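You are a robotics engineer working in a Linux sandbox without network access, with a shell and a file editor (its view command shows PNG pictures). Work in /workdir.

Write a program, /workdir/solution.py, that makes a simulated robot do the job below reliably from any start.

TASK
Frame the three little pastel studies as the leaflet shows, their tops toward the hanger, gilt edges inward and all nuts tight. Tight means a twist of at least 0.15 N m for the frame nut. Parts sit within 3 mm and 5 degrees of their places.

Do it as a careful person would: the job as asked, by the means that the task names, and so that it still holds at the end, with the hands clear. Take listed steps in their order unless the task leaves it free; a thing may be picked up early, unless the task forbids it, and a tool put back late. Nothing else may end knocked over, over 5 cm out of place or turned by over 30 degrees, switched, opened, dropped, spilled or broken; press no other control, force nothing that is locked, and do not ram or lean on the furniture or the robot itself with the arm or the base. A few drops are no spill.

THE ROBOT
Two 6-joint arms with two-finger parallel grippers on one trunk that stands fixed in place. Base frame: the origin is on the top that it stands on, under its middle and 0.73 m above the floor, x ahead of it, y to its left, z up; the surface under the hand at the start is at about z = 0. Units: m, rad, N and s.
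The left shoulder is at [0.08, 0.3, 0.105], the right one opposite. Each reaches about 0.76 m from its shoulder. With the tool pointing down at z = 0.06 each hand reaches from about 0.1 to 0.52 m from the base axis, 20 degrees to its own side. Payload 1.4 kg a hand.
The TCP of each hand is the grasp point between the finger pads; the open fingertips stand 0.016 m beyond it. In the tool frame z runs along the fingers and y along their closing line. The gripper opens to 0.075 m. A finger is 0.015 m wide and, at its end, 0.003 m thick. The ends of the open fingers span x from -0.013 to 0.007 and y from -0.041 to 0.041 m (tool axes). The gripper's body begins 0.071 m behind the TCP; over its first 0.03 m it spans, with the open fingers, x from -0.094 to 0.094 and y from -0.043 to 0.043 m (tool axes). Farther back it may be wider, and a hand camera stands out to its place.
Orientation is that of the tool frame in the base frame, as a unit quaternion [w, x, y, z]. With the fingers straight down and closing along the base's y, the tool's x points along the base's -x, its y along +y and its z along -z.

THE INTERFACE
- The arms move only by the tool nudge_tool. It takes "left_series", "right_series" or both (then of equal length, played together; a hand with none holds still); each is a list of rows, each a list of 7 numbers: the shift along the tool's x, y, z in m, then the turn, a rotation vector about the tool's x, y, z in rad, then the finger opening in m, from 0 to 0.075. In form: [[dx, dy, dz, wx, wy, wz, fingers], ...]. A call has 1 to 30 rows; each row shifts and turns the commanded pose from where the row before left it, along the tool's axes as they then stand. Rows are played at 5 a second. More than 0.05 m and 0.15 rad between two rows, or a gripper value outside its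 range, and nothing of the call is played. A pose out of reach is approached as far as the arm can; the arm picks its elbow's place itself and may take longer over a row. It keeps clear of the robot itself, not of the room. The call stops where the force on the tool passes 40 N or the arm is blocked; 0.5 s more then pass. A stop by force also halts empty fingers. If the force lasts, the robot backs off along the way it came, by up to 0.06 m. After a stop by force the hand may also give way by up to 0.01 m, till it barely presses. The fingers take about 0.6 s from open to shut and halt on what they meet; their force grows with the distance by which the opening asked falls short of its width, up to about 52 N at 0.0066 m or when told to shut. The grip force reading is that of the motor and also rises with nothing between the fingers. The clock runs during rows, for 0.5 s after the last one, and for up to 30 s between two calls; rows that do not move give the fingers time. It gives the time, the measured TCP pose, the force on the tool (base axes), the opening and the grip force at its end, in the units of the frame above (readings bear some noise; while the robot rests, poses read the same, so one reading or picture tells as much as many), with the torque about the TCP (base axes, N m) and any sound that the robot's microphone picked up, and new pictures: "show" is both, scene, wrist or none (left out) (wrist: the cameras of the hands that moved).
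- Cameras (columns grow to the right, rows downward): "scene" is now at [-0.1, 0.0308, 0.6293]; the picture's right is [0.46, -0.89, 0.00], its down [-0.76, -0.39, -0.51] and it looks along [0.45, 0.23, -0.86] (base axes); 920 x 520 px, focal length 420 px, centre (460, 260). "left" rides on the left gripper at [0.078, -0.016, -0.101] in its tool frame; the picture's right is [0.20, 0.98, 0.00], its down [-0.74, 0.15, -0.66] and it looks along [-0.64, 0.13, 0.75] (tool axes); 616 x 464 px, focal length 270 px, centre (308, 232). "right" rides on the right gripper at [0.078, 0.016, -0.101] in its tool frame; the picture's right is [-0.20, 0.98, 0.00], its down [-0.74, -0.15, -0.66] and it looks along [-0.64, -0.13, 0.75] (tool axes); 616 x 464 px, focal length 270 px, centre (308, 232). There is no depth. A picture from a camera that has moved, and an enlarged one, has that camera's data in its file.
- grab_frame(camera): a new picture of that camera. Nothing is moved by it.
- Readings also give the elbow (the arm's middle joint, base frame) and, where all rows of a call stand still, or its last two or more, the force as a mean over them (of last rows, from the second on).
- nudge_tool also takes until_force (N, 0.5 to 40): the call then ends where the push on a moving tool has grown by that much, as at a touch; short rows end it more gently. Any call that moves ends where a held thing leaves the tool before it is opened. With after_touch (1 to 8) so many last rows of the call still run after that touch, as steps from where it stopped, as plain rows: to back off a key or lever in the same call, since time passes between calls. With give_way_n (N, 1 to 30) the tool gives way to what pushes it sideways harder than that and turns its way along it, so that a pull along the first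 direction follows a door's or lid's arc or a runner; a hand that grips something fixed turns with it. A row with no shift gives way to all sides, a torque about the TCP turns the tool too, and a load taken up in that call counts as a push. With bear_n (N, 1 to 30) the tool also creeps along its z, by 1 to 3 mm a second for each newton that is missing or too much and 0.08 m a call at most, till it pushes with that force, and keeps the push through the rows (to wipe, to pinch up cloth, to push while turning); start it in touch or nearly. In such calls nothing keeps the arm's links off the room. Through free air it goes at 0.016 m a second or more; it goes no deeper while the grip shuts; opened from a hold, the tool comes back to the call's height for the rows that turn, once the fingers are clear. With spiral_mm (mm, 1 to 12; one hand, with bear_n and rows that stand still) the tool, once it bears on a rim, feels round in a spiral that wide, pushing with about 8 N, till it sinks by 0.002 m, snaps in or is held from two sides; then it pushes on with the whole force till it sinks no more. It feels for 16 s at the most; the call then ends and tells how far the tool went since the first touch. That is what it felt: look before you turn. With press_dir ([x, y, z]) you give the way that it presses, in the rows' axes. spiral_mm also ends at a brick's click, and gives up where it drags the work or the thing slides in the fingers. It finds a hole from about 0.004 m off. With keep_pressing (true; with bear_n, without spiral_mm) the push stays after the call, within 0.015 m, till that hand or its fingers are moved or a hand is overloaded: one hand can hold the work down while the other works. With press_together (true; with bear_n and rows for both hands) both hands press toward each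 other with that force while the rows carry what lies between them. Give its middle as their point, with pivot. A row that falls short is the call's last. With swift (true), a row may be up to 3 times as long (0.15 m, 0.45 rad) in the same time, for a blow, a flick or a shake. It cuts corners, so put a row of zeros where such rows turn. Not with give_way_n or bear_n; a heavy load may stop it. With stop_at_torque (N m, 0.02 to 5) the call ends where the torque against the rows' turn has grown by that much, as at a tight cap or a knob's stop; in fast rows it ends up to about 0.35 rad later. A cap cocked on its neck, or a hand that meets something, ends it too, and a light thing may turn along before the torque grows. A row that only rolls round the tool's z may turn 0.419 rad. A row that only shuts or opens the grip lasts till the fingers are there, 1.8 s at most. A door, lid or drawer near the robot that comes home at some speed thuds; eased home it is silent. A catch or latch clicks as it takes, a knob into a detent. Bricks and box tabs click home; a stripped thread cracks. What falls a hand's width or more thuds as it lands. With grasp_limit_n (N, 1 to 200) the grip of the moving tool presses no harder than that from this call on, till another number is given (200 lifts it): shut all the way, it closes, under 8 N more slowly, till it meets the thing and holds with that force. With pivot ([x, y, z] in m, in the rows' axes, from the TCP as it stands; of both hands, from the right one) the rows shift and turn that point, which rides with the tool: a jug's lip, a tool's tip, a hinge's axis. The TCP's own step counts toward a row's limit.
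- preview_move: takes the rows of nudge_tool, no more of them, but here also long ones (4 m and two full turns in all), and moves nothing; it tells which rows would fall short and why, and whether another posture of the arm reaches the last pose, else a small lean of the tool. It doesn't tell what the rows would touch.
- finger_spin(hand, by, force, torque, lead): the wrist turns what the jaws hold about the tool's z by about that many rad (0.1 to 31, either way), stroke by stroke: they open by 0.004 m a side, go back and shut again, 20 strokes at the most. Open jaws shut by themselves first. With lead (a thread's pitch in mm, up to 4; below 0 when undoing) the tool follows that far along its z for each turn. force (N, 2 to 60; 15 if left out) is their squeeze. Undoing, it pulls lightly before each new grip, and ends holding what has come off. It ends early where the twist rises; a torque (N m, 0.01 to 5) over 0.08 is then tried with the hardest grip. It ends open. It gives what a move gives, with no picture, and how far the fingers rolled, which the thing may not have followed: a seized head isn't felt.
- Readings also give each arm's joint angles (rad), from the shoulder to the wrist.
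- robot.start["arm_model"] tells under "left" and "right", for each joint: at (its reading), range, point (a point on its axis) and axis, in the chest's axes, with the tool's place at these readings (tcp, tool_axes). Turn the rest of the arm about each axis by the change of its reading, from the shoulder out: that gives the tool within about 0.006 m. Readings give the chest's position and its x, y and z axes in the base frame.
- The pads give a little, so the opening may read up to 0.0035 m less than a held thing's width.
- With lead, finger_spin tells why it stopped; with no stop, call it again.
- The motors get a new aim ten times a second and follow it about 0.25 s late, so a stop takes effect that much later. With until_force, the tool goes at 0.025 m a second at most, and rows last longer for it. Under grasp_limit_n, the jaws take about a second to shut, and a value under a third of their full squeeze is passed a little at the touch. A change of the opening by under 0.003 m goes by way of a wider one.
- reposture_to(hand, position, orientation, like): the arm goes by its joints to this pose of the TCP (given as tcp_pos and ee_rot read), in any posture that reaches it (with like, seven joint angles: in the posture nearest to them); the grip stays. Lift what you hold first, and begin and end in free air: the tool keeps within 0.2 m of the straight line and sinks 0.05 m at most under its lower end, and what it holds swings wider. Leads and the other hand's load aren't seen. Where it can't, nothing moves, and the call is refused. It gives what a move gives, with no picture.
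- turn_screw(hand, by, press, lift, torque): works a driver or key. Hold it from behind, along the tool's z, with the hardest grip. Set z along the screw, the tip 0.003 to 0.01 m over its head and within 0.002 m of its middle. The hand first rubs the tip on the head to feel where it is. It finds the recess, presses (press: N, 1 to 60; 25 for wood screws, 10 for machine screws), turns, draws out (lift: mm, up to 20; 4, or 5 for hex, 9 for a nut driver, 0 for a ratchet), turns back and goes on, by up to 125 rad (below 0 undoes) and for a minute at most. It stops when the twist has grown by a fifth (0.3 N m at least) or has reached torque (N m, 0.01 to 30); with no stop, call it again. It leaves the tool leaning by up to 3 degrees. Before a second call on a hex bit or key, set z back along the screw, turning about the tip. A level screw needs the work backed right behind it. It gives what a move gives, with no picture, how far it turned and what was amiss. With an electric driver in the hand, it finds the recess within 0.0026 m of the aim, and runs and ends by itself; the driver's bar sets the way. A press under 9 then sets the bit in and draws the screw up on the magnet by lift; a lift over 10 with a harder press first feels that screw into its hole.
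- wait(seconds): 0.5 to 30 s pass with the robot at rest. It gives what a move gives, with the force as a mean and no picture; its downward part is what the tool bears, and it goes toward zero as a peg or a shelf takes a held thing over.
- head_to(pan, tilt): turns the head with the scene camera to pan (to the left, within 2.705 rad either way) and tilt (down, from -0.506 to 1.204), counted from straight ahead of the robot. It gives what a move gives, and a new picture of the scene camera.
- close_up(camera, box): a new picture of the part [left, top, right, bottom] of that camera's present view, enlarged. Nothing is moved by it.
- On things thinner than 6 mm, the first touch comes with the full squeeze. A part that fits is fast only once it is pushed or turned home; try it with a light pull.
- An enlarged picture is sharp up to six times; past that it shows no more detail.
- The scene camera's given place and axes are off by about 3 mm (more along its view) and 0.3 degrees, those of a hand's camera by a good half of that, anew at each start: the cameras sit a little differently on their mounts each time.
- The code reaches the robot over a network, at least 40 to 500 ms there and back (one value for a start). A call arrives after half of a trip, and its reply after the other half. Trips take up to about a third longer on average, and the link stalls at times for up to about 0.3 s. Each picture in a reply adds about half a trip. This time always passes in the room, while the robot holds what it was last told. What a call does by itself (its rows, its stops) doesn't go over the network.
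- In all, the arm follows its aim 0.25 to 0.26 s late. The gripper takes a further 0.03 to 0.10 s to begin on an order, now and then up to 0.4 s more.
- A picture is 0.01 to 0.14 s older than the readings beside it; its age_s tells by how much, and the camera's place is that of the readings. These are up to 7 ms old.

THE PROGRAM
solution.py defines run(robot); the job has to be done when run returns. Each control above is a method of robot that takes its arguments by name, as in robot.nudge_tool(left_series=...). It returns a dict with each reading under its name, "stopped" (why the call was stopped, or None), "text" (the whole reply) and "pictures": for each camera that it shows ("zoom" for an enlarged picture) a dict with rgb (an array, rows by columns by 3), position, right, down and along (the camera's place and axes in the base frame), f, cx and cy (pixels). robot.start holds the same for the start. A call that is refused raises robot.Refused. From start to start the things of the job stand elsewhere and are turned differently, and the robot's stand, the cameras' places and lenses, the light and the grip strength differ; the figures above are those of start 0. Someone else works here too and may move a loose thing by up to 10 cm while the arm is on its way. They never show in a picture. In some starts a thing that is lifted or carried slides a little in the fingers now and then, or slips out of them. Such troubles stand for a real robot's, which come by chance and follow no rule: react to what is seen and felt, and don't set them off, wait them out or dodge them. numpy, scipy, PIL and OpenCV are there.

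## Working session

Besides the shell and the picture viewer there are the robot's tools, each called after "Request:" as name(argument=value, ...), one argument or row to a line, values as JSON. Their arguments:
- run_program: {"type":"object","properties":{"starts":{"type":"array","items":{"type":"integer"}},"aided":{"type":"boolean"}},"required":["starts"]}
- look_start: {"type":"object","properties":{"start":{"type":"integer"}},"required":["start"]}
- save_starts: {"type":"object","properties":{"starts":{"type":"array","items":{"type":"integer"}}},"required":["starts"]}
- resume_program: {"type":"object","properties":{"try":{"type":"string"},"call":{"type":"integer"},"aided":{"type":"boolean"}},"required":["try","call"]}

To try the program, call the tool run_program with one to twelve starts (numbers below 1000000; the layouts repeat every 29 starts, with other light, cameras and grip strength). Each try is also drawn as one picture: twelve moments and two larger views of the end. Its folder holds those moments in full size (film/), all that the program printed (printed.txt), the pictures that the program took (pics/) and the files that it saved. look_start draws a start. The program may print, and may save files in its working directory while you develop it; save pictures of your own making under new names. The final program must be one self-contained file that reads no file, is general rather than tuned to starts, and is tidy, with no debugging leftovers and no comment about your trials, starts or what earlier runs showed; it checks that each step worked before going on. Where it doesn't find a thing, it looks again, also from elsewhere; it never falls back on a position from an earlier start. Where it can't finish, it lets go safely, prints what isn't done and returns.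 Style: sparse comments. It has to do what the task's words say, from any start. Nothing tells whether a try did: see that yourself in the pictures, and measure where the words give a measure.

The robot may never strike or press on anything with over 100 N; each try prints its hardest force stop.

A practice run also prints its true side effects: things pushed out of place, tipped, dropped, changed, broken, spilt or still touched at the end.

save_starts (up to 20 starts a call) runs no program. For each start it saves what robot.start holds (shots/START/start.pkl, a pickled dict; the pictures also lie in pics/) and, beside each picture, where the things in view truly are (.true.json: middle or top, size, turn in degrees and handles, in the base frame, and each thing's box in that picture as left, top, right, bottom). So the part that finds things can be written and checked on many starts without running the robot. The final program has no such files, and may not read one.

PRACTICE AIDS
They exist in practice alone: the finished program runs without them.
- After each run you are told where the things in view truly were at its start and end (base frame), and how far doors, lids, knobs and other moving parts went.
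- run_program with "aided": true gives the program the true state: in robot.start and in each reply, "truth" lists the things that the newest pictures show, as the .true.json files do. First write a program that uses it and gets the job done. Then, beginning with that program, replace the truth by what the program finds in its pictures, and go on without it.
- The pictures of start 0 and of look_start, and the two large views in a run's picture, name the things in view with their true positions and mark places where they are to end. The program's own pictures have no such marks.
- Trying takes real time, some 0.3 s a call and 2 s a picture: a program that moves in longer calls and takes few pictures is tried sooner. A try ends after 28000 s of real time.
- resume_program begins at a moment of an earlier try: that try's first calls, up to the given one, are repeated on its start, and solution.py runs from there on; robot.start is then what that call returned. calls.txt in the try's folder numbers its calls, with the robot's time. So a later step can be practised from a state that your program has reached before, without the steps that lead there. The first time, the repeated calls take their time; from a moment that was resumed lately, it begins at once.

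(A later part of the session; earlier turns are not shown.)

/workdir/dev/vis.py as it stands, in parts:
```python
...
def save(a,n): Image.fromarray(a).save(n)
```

View /tmp/ta/a.png

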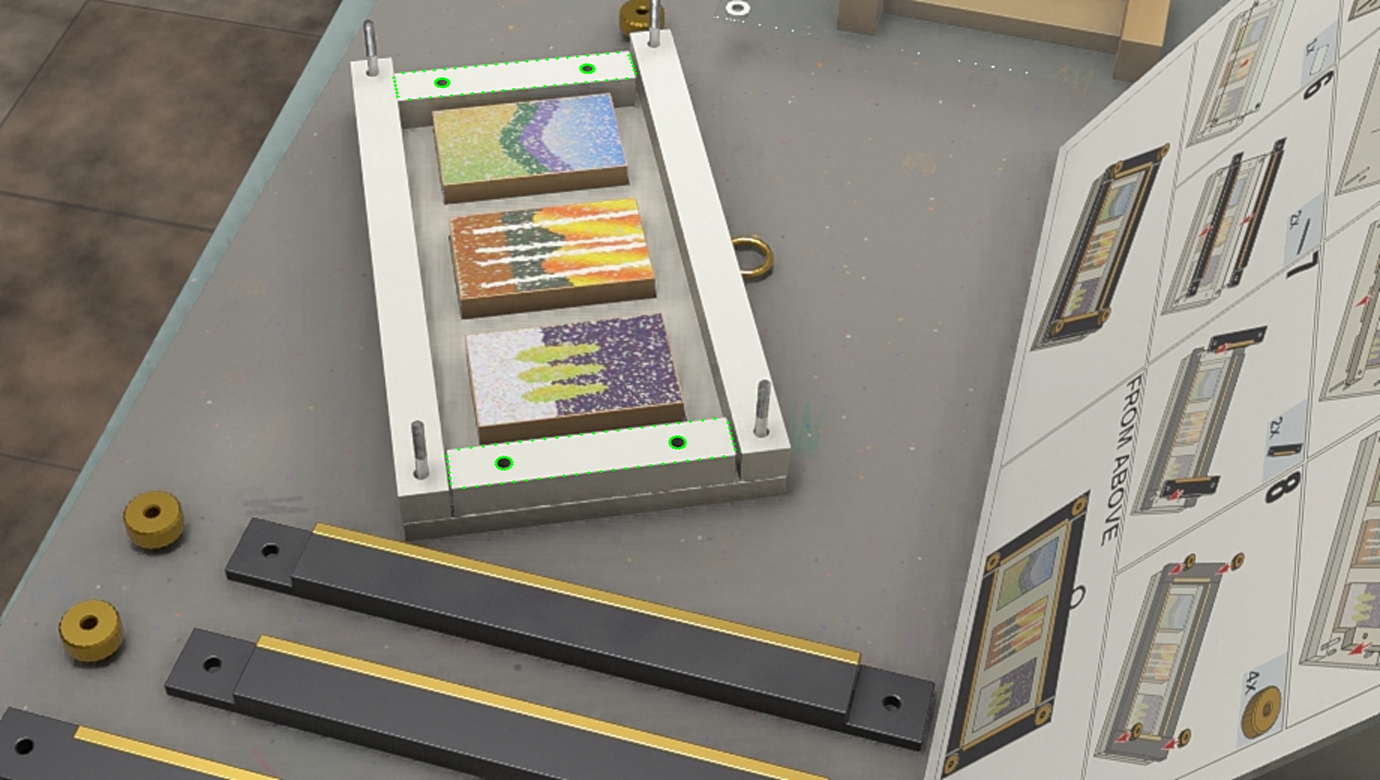

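```bash
cd /workdir; sed -n 795,850p runs/058_start151/calls.txt | tr '\n' ';'; python3 - <<'E'
from PIL import Image, ImageDraw
import glob,os
D='runs/058_start151/pics/'
names=['863_left','864_zoom','875_left','876_zoom','892_left','893_zoom']
M=Image.new('RGB',(616+820,464*3))
for k,n in enumerate(names):
    im=Image.open(D+n+'.png').convert('RGB'); im=im.resize((820,464)) if 'zoom' in n else im
    ImageDraw.Draw(im).text((4,4),n,fill=(255,0,0)); M.paste(im,((k%2)*616,(k//2)*464))
M.save('/tmp/ta/m151.png')
runs=[r for r in sorted(glob.glob('runs/058_*')) if '151' not in r]
M=Image.new('RGB',(3*640,4*362))
for k,r in enumerate(runs):
    f=sorted(glob.glob(r+'/pics/*_zoom.png'),key=lambda f:int(os.path.basename(f).split('_')[0]))[-1]
    im=Image.open(f).convert('RGB').resize((640,362)); ImageDraw.Draw(im).text((4,4),r+' '+os.path.basename(f),fill=(255,0,0)); M.paste(im,((k%3)*640,(k//3)*362))
M.save('/tmp/ta/ends.png')
E
ls runs/058_start133/film; grep -n "def must" -A12 src/*.py | cut -d- -f3-; grep -n "def go" -A22 src/*.py | cut -d- -f3-;  grep -n "def play" -A40 src/*.py | cut -d- -f3-; grep -n "^def straddle" -A60 src/i_plan.py
```

```text
795 1109.3 s nudge_tool;796 1110.2 s nudge_tool;797 1111.0 s nudge_tool;798 1111.2 s grab_frame;799 1111.4 s close_up;800 1113.1 s nudge_tool;801 1114.0 s nudge_tool;802 1115.0 s nudge_tool;803 1116.0 s nudge_tool;804 1116.8 s nudge_tool;805 1117.0 s grab_frame;806 1117.2 s close_up;807 1118.6 s nudge_tool;808 1119.5 s nudge_tool;809 1121.1 s nudge_tool;810 1122.2 s nudge_tool;811 1122.3 s grab_frame;812 1122.6 s close_up;813 1124.9 s nudge_tool;814 1125.7 s nudge_tool;815 1126.6 s nudge_tool;816 1127.5 s nudge_tool;817 1128.3 s nudge_tool;818 1129.4 s nudge_tool;819 1129.5 s grab_frame;820 1129.8 s close_up;821 1131.2 s nudge_tool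;822 1132.8 s nudge_tool;823 1133.0 s grab_frame;824 1133.2 s close_up;825 1135.4 s nudge_tool;826 1136.3 s nudge_tool;827 1137.1 s nudge_tool;828 1138.0 s nudge_tool;829 1138.9 s nudge_tool;830 1140.0 s nudge_tool;831 1140.1 s grab_frame;832 1140.3 s close_up;833 1142.0 s nudge_tool;834 1142.9 s nudge_tool;835 1143.7 s nudge_tool;836 1144.8 s nudge_tool;837 1146.5 s nudge_tool;838 1147.6 s nudge_tool;839 1147.7 s grab_frame;840 1148.0 s close_up;841 1150.4 s nudge_tool;842 1152.3 s nudge_tool;843 1153.1 s nudge_tool;844 1154.2 s nudge_tool;845 1155.7 s nudge_tool;846 1156.8 s nudge_tool;847 1158.7 s nudge_tool;848 1165.3 s nudge_tool;849 1166.2 s nudge_tool;850 1166.3 s close_up;00_0s.png
01_81s.png
02_123s.png
03_197s.png
04_318s.png
05_445s.png
06_684s.png
07_896s.png
08_1108s.png
09_1364s.png
10_1596s.png
11_1934s.png
src/g_hand.py:153:    def must(self, path, opening=None, **options):
        stop = self.play(path, opening, **options)
        if stop:
            raise Trouble(f'the arm stopped: {stop}')

    def go(self, poses, opening=None, **options):
        self.must([self.calibration.joints(M) + self.trim for M in poses], opening, **options)

    def grip(self, opening, **options):
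        self.must([], opening, still=1, **options)

    def settle(self, goal, marks, tolerance, rise=0.0, calls=9):
        """Sinks by rise onto goal in short steps, trimming the aim till the points marks (in the hand) are there."""
src/g_hand.py:158:    def go(self, poses, opening=None, **options):
        self.must([self.calibration.joints(M) + self.trim for M in poses], opening, **options)

    def grip(self, opening, **options):
        self.must([], opening, still=1, **options)

    def settle(self, goal, marks, tolerance, rise=0.0, calls=9):
        """Sinks by rise onto goal in short steps, trimming the aim till the points marks (in the hand) are there."""
        for k in range(calls):
            left = max(rise - (k + 1) * 2 * MM, 0)
            q = self.calibration.joints(raised(goal, left))
            self.must([q + self.trim], step=10 * MM)
            self.trim = np.clip(self.trim + 0.6 * (q - self.q), -3 * DEG, 3 * DEG)
            miss = carry(self.pose, marks) - carry(goal, marks)
            if not left and norm(miss[:, :2]).max() < tolerance and np.abs(miss[:, 2]).max() < tolerance + 1 * MM:
                break
        return norm(miss[:, :2]).max()

    def lumps(self):
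        """What of the arm may stand in a camera's way."""
        q = self.q + self.calibration.x[:6]
        centres = self.chain.points(q)
        centres = np.vstack([centres, centres[3] - 0.08 * (spin(2, -q[0]) @ spin(1, q[1:4].sum()))[:, 0]])
src/g_hand.py:115:    def play(self, path, opening=None, step=35 * MM, still=0, **options):
        """Commands the joint angles of path one after the other; returns why it stopped, if it did."""
        if opening is not None:
            self.opening = float(np.clip(opening, 0, 75 * MM))
        aims, angle = [self.aim], 0.4 if options.get('swift') else 0.125
        for q, step in zip(path, np.broadcast_to(step, len(path))):
            q = self.chain.within(q)
            line = np.linspace(aims[-1], q, 9)
            d = gaps(self.chain.pose(line[:-1]), self.chain.pose(line[1:]))
            count = int(8 * max(norm(d[:, :3]).max() / step, norm(d[:, 3:]).max() / min(angle, 40 * angle * step))) + 1
            # The joints' offsets follow a change of posture only slowly.
            count = max(count, min(int(np.abs(np.diff(self.calibration.offsets(line), axis=0)).max() * 8 / DEG), 25))
            aims += list(np.linspace(aims[-1], q, count + 1)[1:])
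        aims += aims[-1:] * still
        for k in range(1, len(aims), 30):
            rows = []
            for self.aim in aims[k:k + 30]:
                M = inv(self.command) @ self.chain.pose(self.aim)
                row = np.r_[M[:3, 3], turn_of(M[:3, :3]), self.opening].round(4)
                self.command = self.command @ frame(turn(row[3:6]), row[:3])
                rows.append(row.tolist())
            reply = self.update(self.robot.nudge_tool(left_series=rows, **options))
            if reply['stopped'] or 'out of reach' in reply['text']:
                self.rebase()
                self.calibration.shunned += [self.q] * ("robot's body" in reply['text'])
                return reply['stopped'] or 'out of reach'

    def rebase(self):
        self.aim, self.command, self.trim = self.q, self.chain.pose(self.q), np.zeros(6)

    def resync(self, tolerance):
        """In free air the arm is where the robot has it commanded; tells whether that was not the aim."""
        off = np.abs(self.q - self.aim).max() > tolerance
        if off:
            log('RESYNC', (self.q - self.aim) / DEG)
            self.rebase()
        return off

    def must(self, path, opening=None, **options):
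        stop = self.play(path, opening, **options)
        if stop:
61:def straddle(shape, yaw, along, pitch, roll=0.0):
62-    """The hand across a part, with the lower finger's end just over the part's underside."""
63-    R = spin(0, roll) @ spin(1, pitch) @ DOWN
64-    lowest = (FINGER_END @ R.T)[:, 2].min() - abs(np.sin(roll)) * girth(shape) / 2
65-    p = np.array([along, 0, 0]) - R @ PAD
66-    p[2] = (4.5 * MM if shape in (STUDY, NUT) else 3 * MM) - lowest - abs(roll) * 15 * MM
67-    return flat(0, 0, 0, yaw) @ frame(R, p)
68-
69-
70-def astride(pose, yaw, pitch):
71-    """The hand across the rim of a nut that lies anyhow."""
72-    R = spin(2, yaw) @ spin(1, pitch) @ DOWN
73-    p = carry(pose, RIM_MIDDLE) - R @ [1.5 * MM, 0, 12 * MM]
74-    p[2] = max(p[2], carry(pose, NUT.corners)[:, 2].min() + 2.5 * MM - (FINGER_END @ R.T)[:, 2].min())
75-    return frame(R, p)
76-
77-
78-def pinch(yaw, along, slant, flip, tilt):
79-    """The hand on a long edge of the glazing, tilted along that edge."""
80-    edge = np.array([along, GLAZING.size[1] / 2, GLAZING.size[2] / 2])
81-    z, y = np.array([np.sin(slant), -np.cos(slant), 0]), UP * flip
82-    level = frame(np.c_[np.cross(y, z), y, z], edge + (BITE - FINGER_END[0, 2]) * z)
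83-    return flat(0, 0, 0, yaw) @ swung(level, [tilt, 0, 0], edge + BITE / 2 * z)
84-
85-
86-class Grips:
87-    """Hand poses in a part's frame, as it is taken and as it is then held, and what speaks against each."""
88-
89-    def __init__(self, taken, held, costs):
90-        self.taken, self.held, self.costs = np.array(taken), np.array(held), np.array(costs)
91-
92-    def __getitem__(self, some):
93-        return Grips(self.taken[some], self.held[some], self.costs[some])
94-
95-    def best(self, count):
96-        return self[np.argsort(self.costs)[:count]]
97-
98-
99-@functools.lru_cache(None)
100-def grips(shape, dragging=False, askew=False):
101-    if shape is GLAZING:
102-        more = range(-90, 91, 15), range(-60, 61, 10), both(1), range(0, 36, 5)
103-        usual = range(-60, 61, 30), range(-40, 41, 10), both(1), range(15, 36, 5)
104-        options = np.array(list(itertools.product((0, 180), *(more if askew else usual))))
105-        poses = [[pinch(yaw * DEG, along * MM, slant * DEG, flip, t * DEG) for t in (tilt, 0)]
106-                 for yaw, along, slant, flip, tilt in options]
107-        return Grips(*zip(*poses), np.square(options / [1, 40, 50, 1, 30])[:, [1, 2, 4]].sum(1))
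108-    if shape is STUDY:
109-        options = [(yaw, 0, pitch, roll) for yaw in (90, 270) for pitch in (-10, 0, 10) for roll in range(-12, 13, 3)]
110-    elif shape is NUT:
111-        pitches = range(-35, 36, 5) if dragging else range(-15, 16, 5)
112-        options = [(yaw, -pitch / 10, pitch, 0) for yaw in range(0, 360, 15) for pitch in pitches]
113-    else:
114-        reach = shape.size[0] / MM / 2 - (37 if shape is LONG_MOULDING else 10)
115-        reach = reach if dragging else min(reach, 40)
116-        options = [(yaw, along, pitch, 0) for yaw in (0, 180) for along in np.linspace(-reach, reach, 11 if dragging else 7)
117-                   for pitch in range(-45, 46, 5)]
118-    poses = np.array([straddle(shape, yaw * DEG, along * MM, pitch * DEG, roll * DEG) for yaw, along, pitch, roll in options])
119-    costs = [(along / (150 if dragging else 40)) ** 2 + (pitch / 25) ** 2 + abs(roll) / 8 for _, along, pitch, roll in options]
120-    X = spread_over(poses, skin([PALM, LENS, STRUT], 8 * MM))
121-    return Grips(poses, poses, costs)[np.min([solid.distance(X) for solid in shape.solids], 0).min(1) > 5 * MM]
```

View /tmp/ta/m151.png

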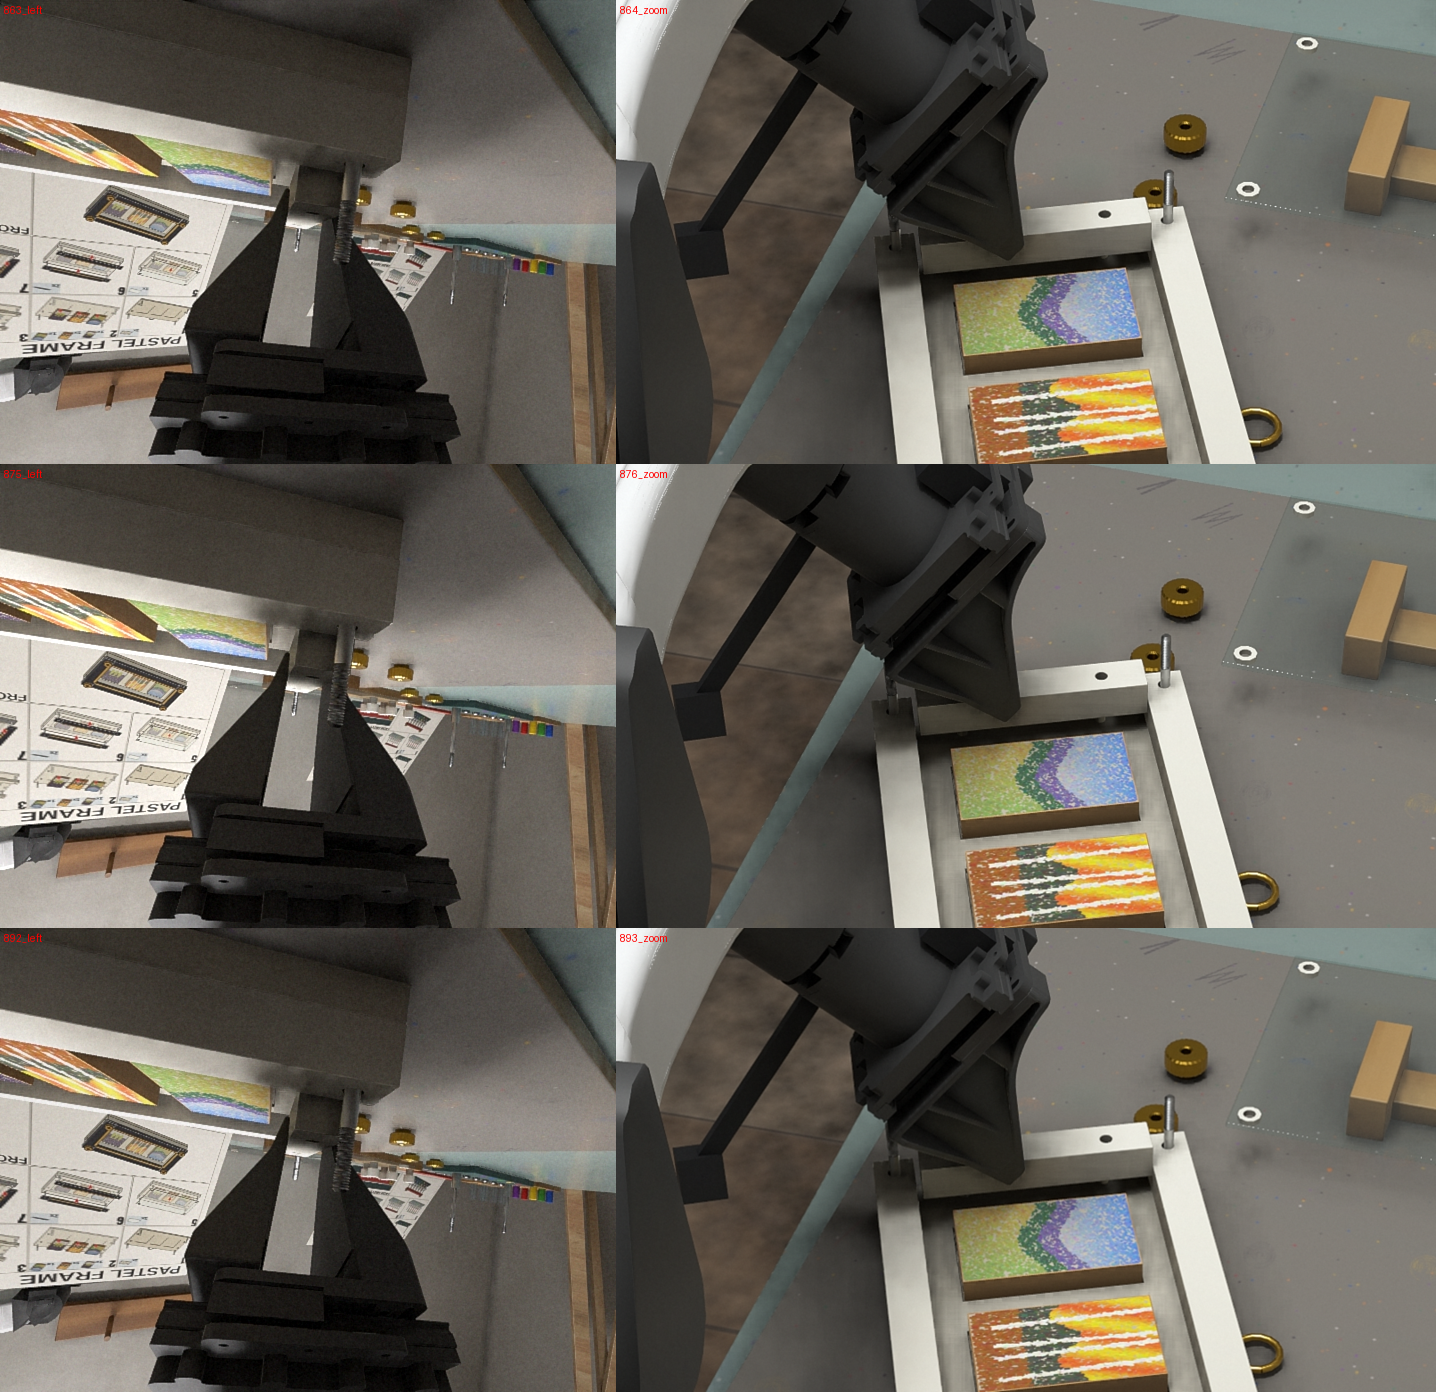

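```bash
cd /workdir; sed -n 122,330p src/i_plan.py; grep -n "^def fingers" -B14 -A22 src/*.py | cut -d- -f3-
```

```text
def awkward(part, options):
    """Whether part, with these grips open to it, had better be dragged elsewhere before it is taken up."""
    return part.shape is not GLAZING and options.costs.min(initial=np.inf) > 2.5


def releases(slot):
    """The poses on the back in which a part may be let go, and what speaks against each."""
    if slot.shape is STUDY:
        angles = np.array([s * a for a in range(4, 33, 4) for s in both(1)])
        corners = [np.array([-np.sign(a), 1, 0]) * STUDY.size / 2 for a in angles]
        tips = [swung(np.eye(4), [-2.5 * DEG, -a * DEG, 0], corner) for a, corner in zip(angles, corners)]
        return slot.poses[0] @ tips, (np.abs(angles) - 4) / 20
    return slot.poses, np.zeros(len(slot.poses))


def tipped(held, angle, reach):
    """The glazing in its own frame, with the side of the hand at held lifted about a line that far beyond its middle."""
    side = np.sign(held[1, 3])
    return swung(np.eye(4), [side * angle, 0, 0], np.array([0, -side * reach, 0]))


def leaning(shape, held):
    """How a part goes on the studs: the glazing with its far edge first."""
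    return tipped(held, SHEET_TILT, shape.holes[:, 1].max()) if shape is GLAZING else np.eye(4)


class Planner:
    def __init__(self, bench):
        self.bench, self.hand = bench, bench.hand
        self.rng, self.whim, self.tried = np.random.default_rng(1), 0.01, []

    def bearing(self, X):
        """The direction in which the arm's foot sees the points X."""
        away = X - self.hand.chain.foot
        return np.arctan2(away[..., 1], away[..., 0])

    def homeward(self, part):
        """A shift that brings a far part nearer to the arm's foot."""
        away = (part.pose[:3, 3] - self.hand.chain.foot) * [1, 1, 0]
        return -unit(away) * np.clip(norm(away) - 0.5, 0, 0.1)

    def strain(self, *poses):
        """0 where the hand reaches all the poses with ease, infinite where it misses one."""
        ease = np.min([self.hand.calibration.ease(M) for M in poses], 0)
        return np.where(ease > 0, 2 * (1 - ease) ** 2, np.inf)

    def fits(self, relief, poses, opening):
        tips, rest = relief.hand(poses, opening)
        return (tips > -0.5 * MM) & (rest > 3 * MM)

    def opening_for(self, relief, pose, shape):
        """The widest sensible opening with which the hand gets to pose, or None."""
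        for spare in (18 * MM, 12 * MM, 7 * MM):
            opening = SHEET_OPENING if shape is GLAZING else min(girth(shape) + spare, 75 * MM)
            if self.fits(relief, np.array([pose, pose @ BACK_OFF]), opening).all():
                return opening

    def takeable(self, part, dragging=False, without=None):
        """The grips that the arm reaches and has room for."""
        options = grips(part.shape, dragging, part.askew)
        picks = part.pose @ options.taken
        stale = sum(np.exp(-np.square(picks - M).sum((1, 2)) / 0.2 - (norm((picks - M)[:, :3, 3]) / 0.015) ** 2) for M in self.tried)
        options = Grips(options.taken, options.held, options.costs + self.strain(picks, picks @ BACK_OFF) + stale)
        options = options[np.isfinite(options.costs)]
        if not len(options.costs):
            return options
        relief, picks = self.bench.relief(part, without), part.pose @ options.taken
        opening = SHEET_OPENING if part.shape is GLAZING else girth(part.shape) + 7 * MM
        return options[self.fits(relief, picks, opening) & self.fits(relief, picks @ BACK_OFF, opening)]

    def placings(self, slot, options, backs):
        """For each pose of the back, each release and each grip: the hand's pose and its cost."""
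        places, costs = releases(slot)
        held = np.reshape([leaning(slot.shape, M) @ M for M in options.held], (-1, 4, 4))
        hands = backs[:, None, None] @ (places[:, None] @ held)
        return hands, self.strain(hands, raised(hands, slot.entry + 12 * MM)) + options.costs + costs[:, None]

    def placing(self, slot, part):
        """The best way to bring part to slot: cost, grip and the release on the back; or None."""
        options = self.takeable(part)
        if not len(options.costs):
            return None
        hands, costs = (v[0] for v in self.placings(slot, options, self.bench.back.pose[None]))
        order = np.argsort(costs + self.whim * self.rng.random(costs.shape), axis=None)[:min(100, np.isfinite(costs).sum())]
        relief = self.bench.relief(part) if len(order) else None
        for r, g in zip(*np.unravel_index(order, costs.shape)):
            if self.fits(relief, raised(hands[r, g], 8 * MM * (part.shape is GLAZING)), girth(part.shape) + 6 * MM):
                return costs[r, g], options[g], releases(slot)[0][r] @ leaning(part.shape, options.held[g])

    def circling(self, slot, backs):
        """For each pose of the back: the upright hand at the nut in slot, turned step by step."""
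        centres = (backs @ slot.poses[0])[:, :3, 3]
        hands = np.tile(straddle(NUT, 0, 0, 0), (len(backs), len(STROKE), 1, 1))
        hands[..., :3, :3] = spin(2, self.bearing(centres)[:, None] + STROKE) @ DOWN
        hands[..., :3, 3] += centres[:, None]
        return hands

    def stroke(self, slot):
        """The hand's poses for the longest good stroke that tightens the nut in slot; or None."""
        hands = self.circling(slot, self.bench.back.pose[None])[0]
        costs, relief = self.strain(hands, raised(hands, 20 * MM)), self.bench.relief(slot.part)
        tips, rest = relief.hand(hands, NUT_OPENING)
        costs[(tips < 0) | (rest < 12 * MM)] = np.inf
        runs = [((costs[k:k + n] - 1.8).sum(), k, n) for n in range(12, 26) for k in range(len(hands) - n + 1)]
        cost, k, n = min(runs)
        return hands[k:k + n] if np.isfinite(cost) else None

    def poke(self, spot, part):
        """The best pose of the shut hand with its tip on spot, or None."""
        options = np.array(list(itertools.product(range(0, 360, 15), range(-55, 66, 5)))) * DEG
        poses = spin(2, self.bearing(spot)) @ spin(1, -options[:, 1]) @ spin(2, options[:, 0]) @ DOWN
        poses = np.array([frame(R) for R in poses])
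        ends = spread_over(poses, hand_skin(0)[0])
        poses[:, :3, 3] = spot - np.take_along_axis(ends, ends[..., 2].argmin(1)[:, None, None], 1)[:, 0]
        costs = self.strain(poses, raised(poses, 20 * MM)) + options[:, 1] ** 2 + 0.2 * wrap(options[:, 0]) ** 2
        relief = self.bench.relief(part)
        for k in np.argsort(costs)[:min(60, np.isfinite(costs).sum())]:
            if self.fits(relief, raised(poses[k], 1 * MM), 0):
                return poses[k]

    def raking(self, nut):
        """How to draw a far nut nearer with the flat of a finger: the hand's pose behind it and the stroke; or None."""
        relief, heights, ways = self.bench.relief(nut), carry(nut.pose, NUT.corners)[:, 2], []
        centre = np.r_[middle_of(nut)[:2], heights.min()]
        for angle, pitch, side, beyond in itertools.product(range(-60, 61, 10), range(46, 67, 4), both(1), (22, 14, 6)):
            heading = spin(2, self.bearing(centre) + angle * DEG)
            R = heading @ spin(1, -pitch * DEG) @ spin(2, side * np.pi / 2) @ DOWN
            tip = centre + heading @ [beyond * MM, 0, np.ptp(heights) - 1.4 * MM]
            pose = frame(R, tip - R @ [-1 * MM, side * 3 * MM, FINGER_END[0, 2]])
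            cost = self.strain(pose, raised(pose, 15 * MM)) + (pitch / 25) ** 2 + (angle / 40) ** 2 - beyond / 2
            ways += [(cost - length / 40, pose, -length * MM * heading[:, 0]) for length in (70, 45, 25) if np.isfinite(cost)]
        for cost, pose, stroke in sorted(ways, key=lambda way: way[0]):
            soles = spread_over(between(flat(*centre), flat(*centre + stroke), 6 * MM), sole_of(NUT))
            hands = raised(between(moved(pose, stroke), pose), -5 * MM)
            if relief.above(soles).min() > 0 and self.fits(relief, hands, 0).all():
                return pose, stroke

    def righting(self, nut):
        """How to turn a tumbled nut toward upright about the closing line: the grip and how it is to lie; or None."""
        relief, opening, pitches = self.bench.relief(nut), girth(NUT) + 12 * MM, np.arange(-45, 41, 5) * DEG
        cost_of = lambda M: np.where(self.fits(relief, M, opening), self.strain(M, M @ BACK_OFF), np.inf)
        heading, step = np.arctan2(nut.pose[1, 2], nut.pose[0, 2]), 15 if abs(nut.pose[2, 2]) > 0.87 else 180
        ways = []
        for yaw, pitch in itertools.product(heading + np.arange(0, 360, step) * DEG, pitches):
            pick = astride(nut.pose, yaw, pitch)
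            cost = cost_of(pick)
            for last in pitches if np.isfinite(cost) else ():
                R = spin(1, last - pitch) @ spin(2, -yaw) @ nut.pose[:3, :3]
                off = np.abs(NUT_LEANS - lean_of(R))
                if off.min() < 17 * DEG:
                    ways.append((4 * off.argmin() + 8 * off.min() + cost + pitch ** 2 + last ** 2, inv(nut.pose) @ pick, R))
        swing = np.array([astride(np.eye(4), 0, pitch) for pitch in pitches[[0, -2]]])
        spots = np.array([flat(*self.hand.chain.foot[:2] + [x, y], MAT, yaw)
                          for x, y, yaw in self.rng.uniform([0.14, -0.19, 0], [0.5, 0.05, 2 * np.pi], (1500, 3))])
        spots = spots[(self.bench.inside(spots[:, :3, 3]) > 0.03) & (relief.above(spread_over(spots, 0.04 * SWAY)) > -1 * MM)]
        strains = self.strain(spots[:, None] @ swing).sum(1)
        spots = spots[np.argsort(strains)[:60]]
        spots = spots[np.argsort(cost_of(spots[:, None] @ raised(swing, 3 * MM)).sum(1), kind='stable')[:10]]
        for _, grip, R in sorted(ways, key=lambda way: way[0])[:200]:
            for end in spots @ resting(NUT, R, np.zeros(3), 0):
                if np.isfinite(cost_of(end @ grip)):
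                    return Grips(grip, grip, 0), end

    def rolling(self, bar):
        """How to tip a spacer over from its side: a grip on its upper half and how it is to be let go; or None."""
        options, relief = self.takeable(bar).best(30), self.bench.relief(bar)
        holds = raised(options.taken, 7 * MM)
        spots = np.array([flat(*self.hand.chain.foot[:2] + [x, y], MAT, yaw)
                          for x, y, yaw in self.rng.uniform([0.15, -0.4, 0], [0.65, 0.05, 2 * np.pi], (6000, 3))])
        ends, rolls = [], []
        for side, roll in itertools.product(both(1), (62, 54)):
            edge = np.array([0, side * girth(bar.shape) / 2, 0])
            soles = spread_over(spots, np.vstack([sole_of(bar.shape), sole_of(bar.shape) + 2.5 * edge]))
            free = spots[(relief.above(soles) > 0) & (self.bench.inside(soles).min(1) > -10 * MM)][:100]
            ends += list(raised(free @ swung(np.eye(4), [-side * roll * DEG, 0, 0], edge), 1 * MM))
            rolls += [[roll]] * len(free)
        hands = np.reshape(ends, (-1, 1, 4, 4)) @ holds
        costs = self.strain(hands, raised(hands, 30 * MM)) + options.costs - np.reshape(rolls, (-1, 1)) / 8
        order = np.argsort(costs + self.whim * self.rng.random(costs.shape), axis=None)[:min(1500, np.isfinite(costs).sum())]
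        for e, g in zip(*np.unravel_index(order, costs.shape)):
            drawn = moved(hands[e, g], hands[e, g, :3, 2] * [-32 * MM, -32 * MM, 0])
            if self.fits(relief, np.array([hands[e, g], drawn]), girth(bar.shape) + 3 * MM).all():
                return Grips(holds[g], holds[g], 0), ends[e]

    def slide_for(self, load, handles, worth, checked):
        """How to slide load to a better pose: the part to hold, the grip and the end pose; or None.

        worth rates many poses roughly, checked rates one with all that may stand in the way."""
        relief, start, sole = self.bench.relief(load), load.pose, sole_of(load.shape)
        steps = self.rng.uniform(-1, 1, (6000, 3)) * [0.35, 0.2, 2.0] * self.rng.uniform(0, 1, (6000, 3)) ** 1.5
        ends = np.array([moved(start, [x, y, 0, 0, 0, a * (load.shape is not NUT)]) for x, y, a in steps])
        ends = ends[self.bench.inside(spread_over(ends, load.shape.corners)).min(1) > -10 * MM]
        ends = ends[self.bench.inside(ends[:, :3, 3]) > 20 * MM]
        ends = np.array(list(itertools.islice((M for M in ends if relief.above(carry(M, sole)) > 0), 700)) or [start])
        effort = np.array([norm(gap(start, M) * [1, 1, 0, 0, 0, load.shape.size[0] / 2]) for M in ends])
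        rough, now = worth(ends), min(worth(start[None])[0], checked(start))
        choices = [(part, self.takeable(part, True)) for part in handles]
        best, tried = (0, None), 0
        for k in np.argsort(effort - rough):
            if rough[k] - effort[k] - now <= best[0] or tried > 25:
                break
            way = between(start, ends[k], 6 * MM)
            if relief.above(spread_over(way, sole), False).min() < 0:
                continue
            cost, part, grip = min((self.handle_for(load, part, options, way, relief) for part, options in choices),
                                   key=lambda r: r[0])
            if rough[k] - effort[k] - now - 0.05 * cost > best[0]:
SHORT_SPACER = make_spacer('short spacer', 114, 35)
SPACERS = LONG_SPACER, SHORT_SPACER
LONG_MOULDING = make_moulding('long moulding', 278, 125, (0, 7))
SHORT_MOULDING = make_moulding('short moulding', 164, 68, (7, 14))

PALM = block((-84, -4), both(45), (-92, -66))
LENS = Solid([np.array([0.085, -0.0175, -0.109]) + 0.016 * (a * np.array([0.2, 0.98, 0])
              + b * np.array([-0.74, 0.15, -0.66]) + 0.6 * c * np.array([-0.64, 0.13, 0.75]))
              for a in both(1) for b in both(1) for c in both(1)])
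STRUT = Solid([[x * MM, (y + dy) * MM, (z + dz) * MM] for x, y, z in ((-20, 0, -135), (82, -17, -120))
               for dy in both(7) for dz in both(7)])
WRIST = post(-44, 0, 36, (-200, -92))


src/b_shapes.py:232:def fingers(opening):
    """Two wedges, their webs and their slides, in the tool's frame."""
    h = opening / MM / 2
    root = [(-50, 0, -35), (-50, 17, -35), (-50, 26, -50), (-50, 0, -66), (-50, 26, -66)]
    wedge = root + [(6, 0, 17), (-3, 0, 17), (6, 3, 17), (-3, 3, 17), (9, 0, -66), (9, 26, -50), (9, 26, -66)]
    web = root + [(-92, y, z) for y in (0, 26) for z in (-56, -66)]
    solids = [Solid([[x * MM, s * (h + y) * MM, z * MM] for x, y, z in lump]) for lump in (wedge, web) for s in both(1)]
    return solids + [block((-44, 9), (h - 38, h + 26), (-76, -63)), block((-92, -40), (-h - 26, 38 - h), (-76, -63))]
```

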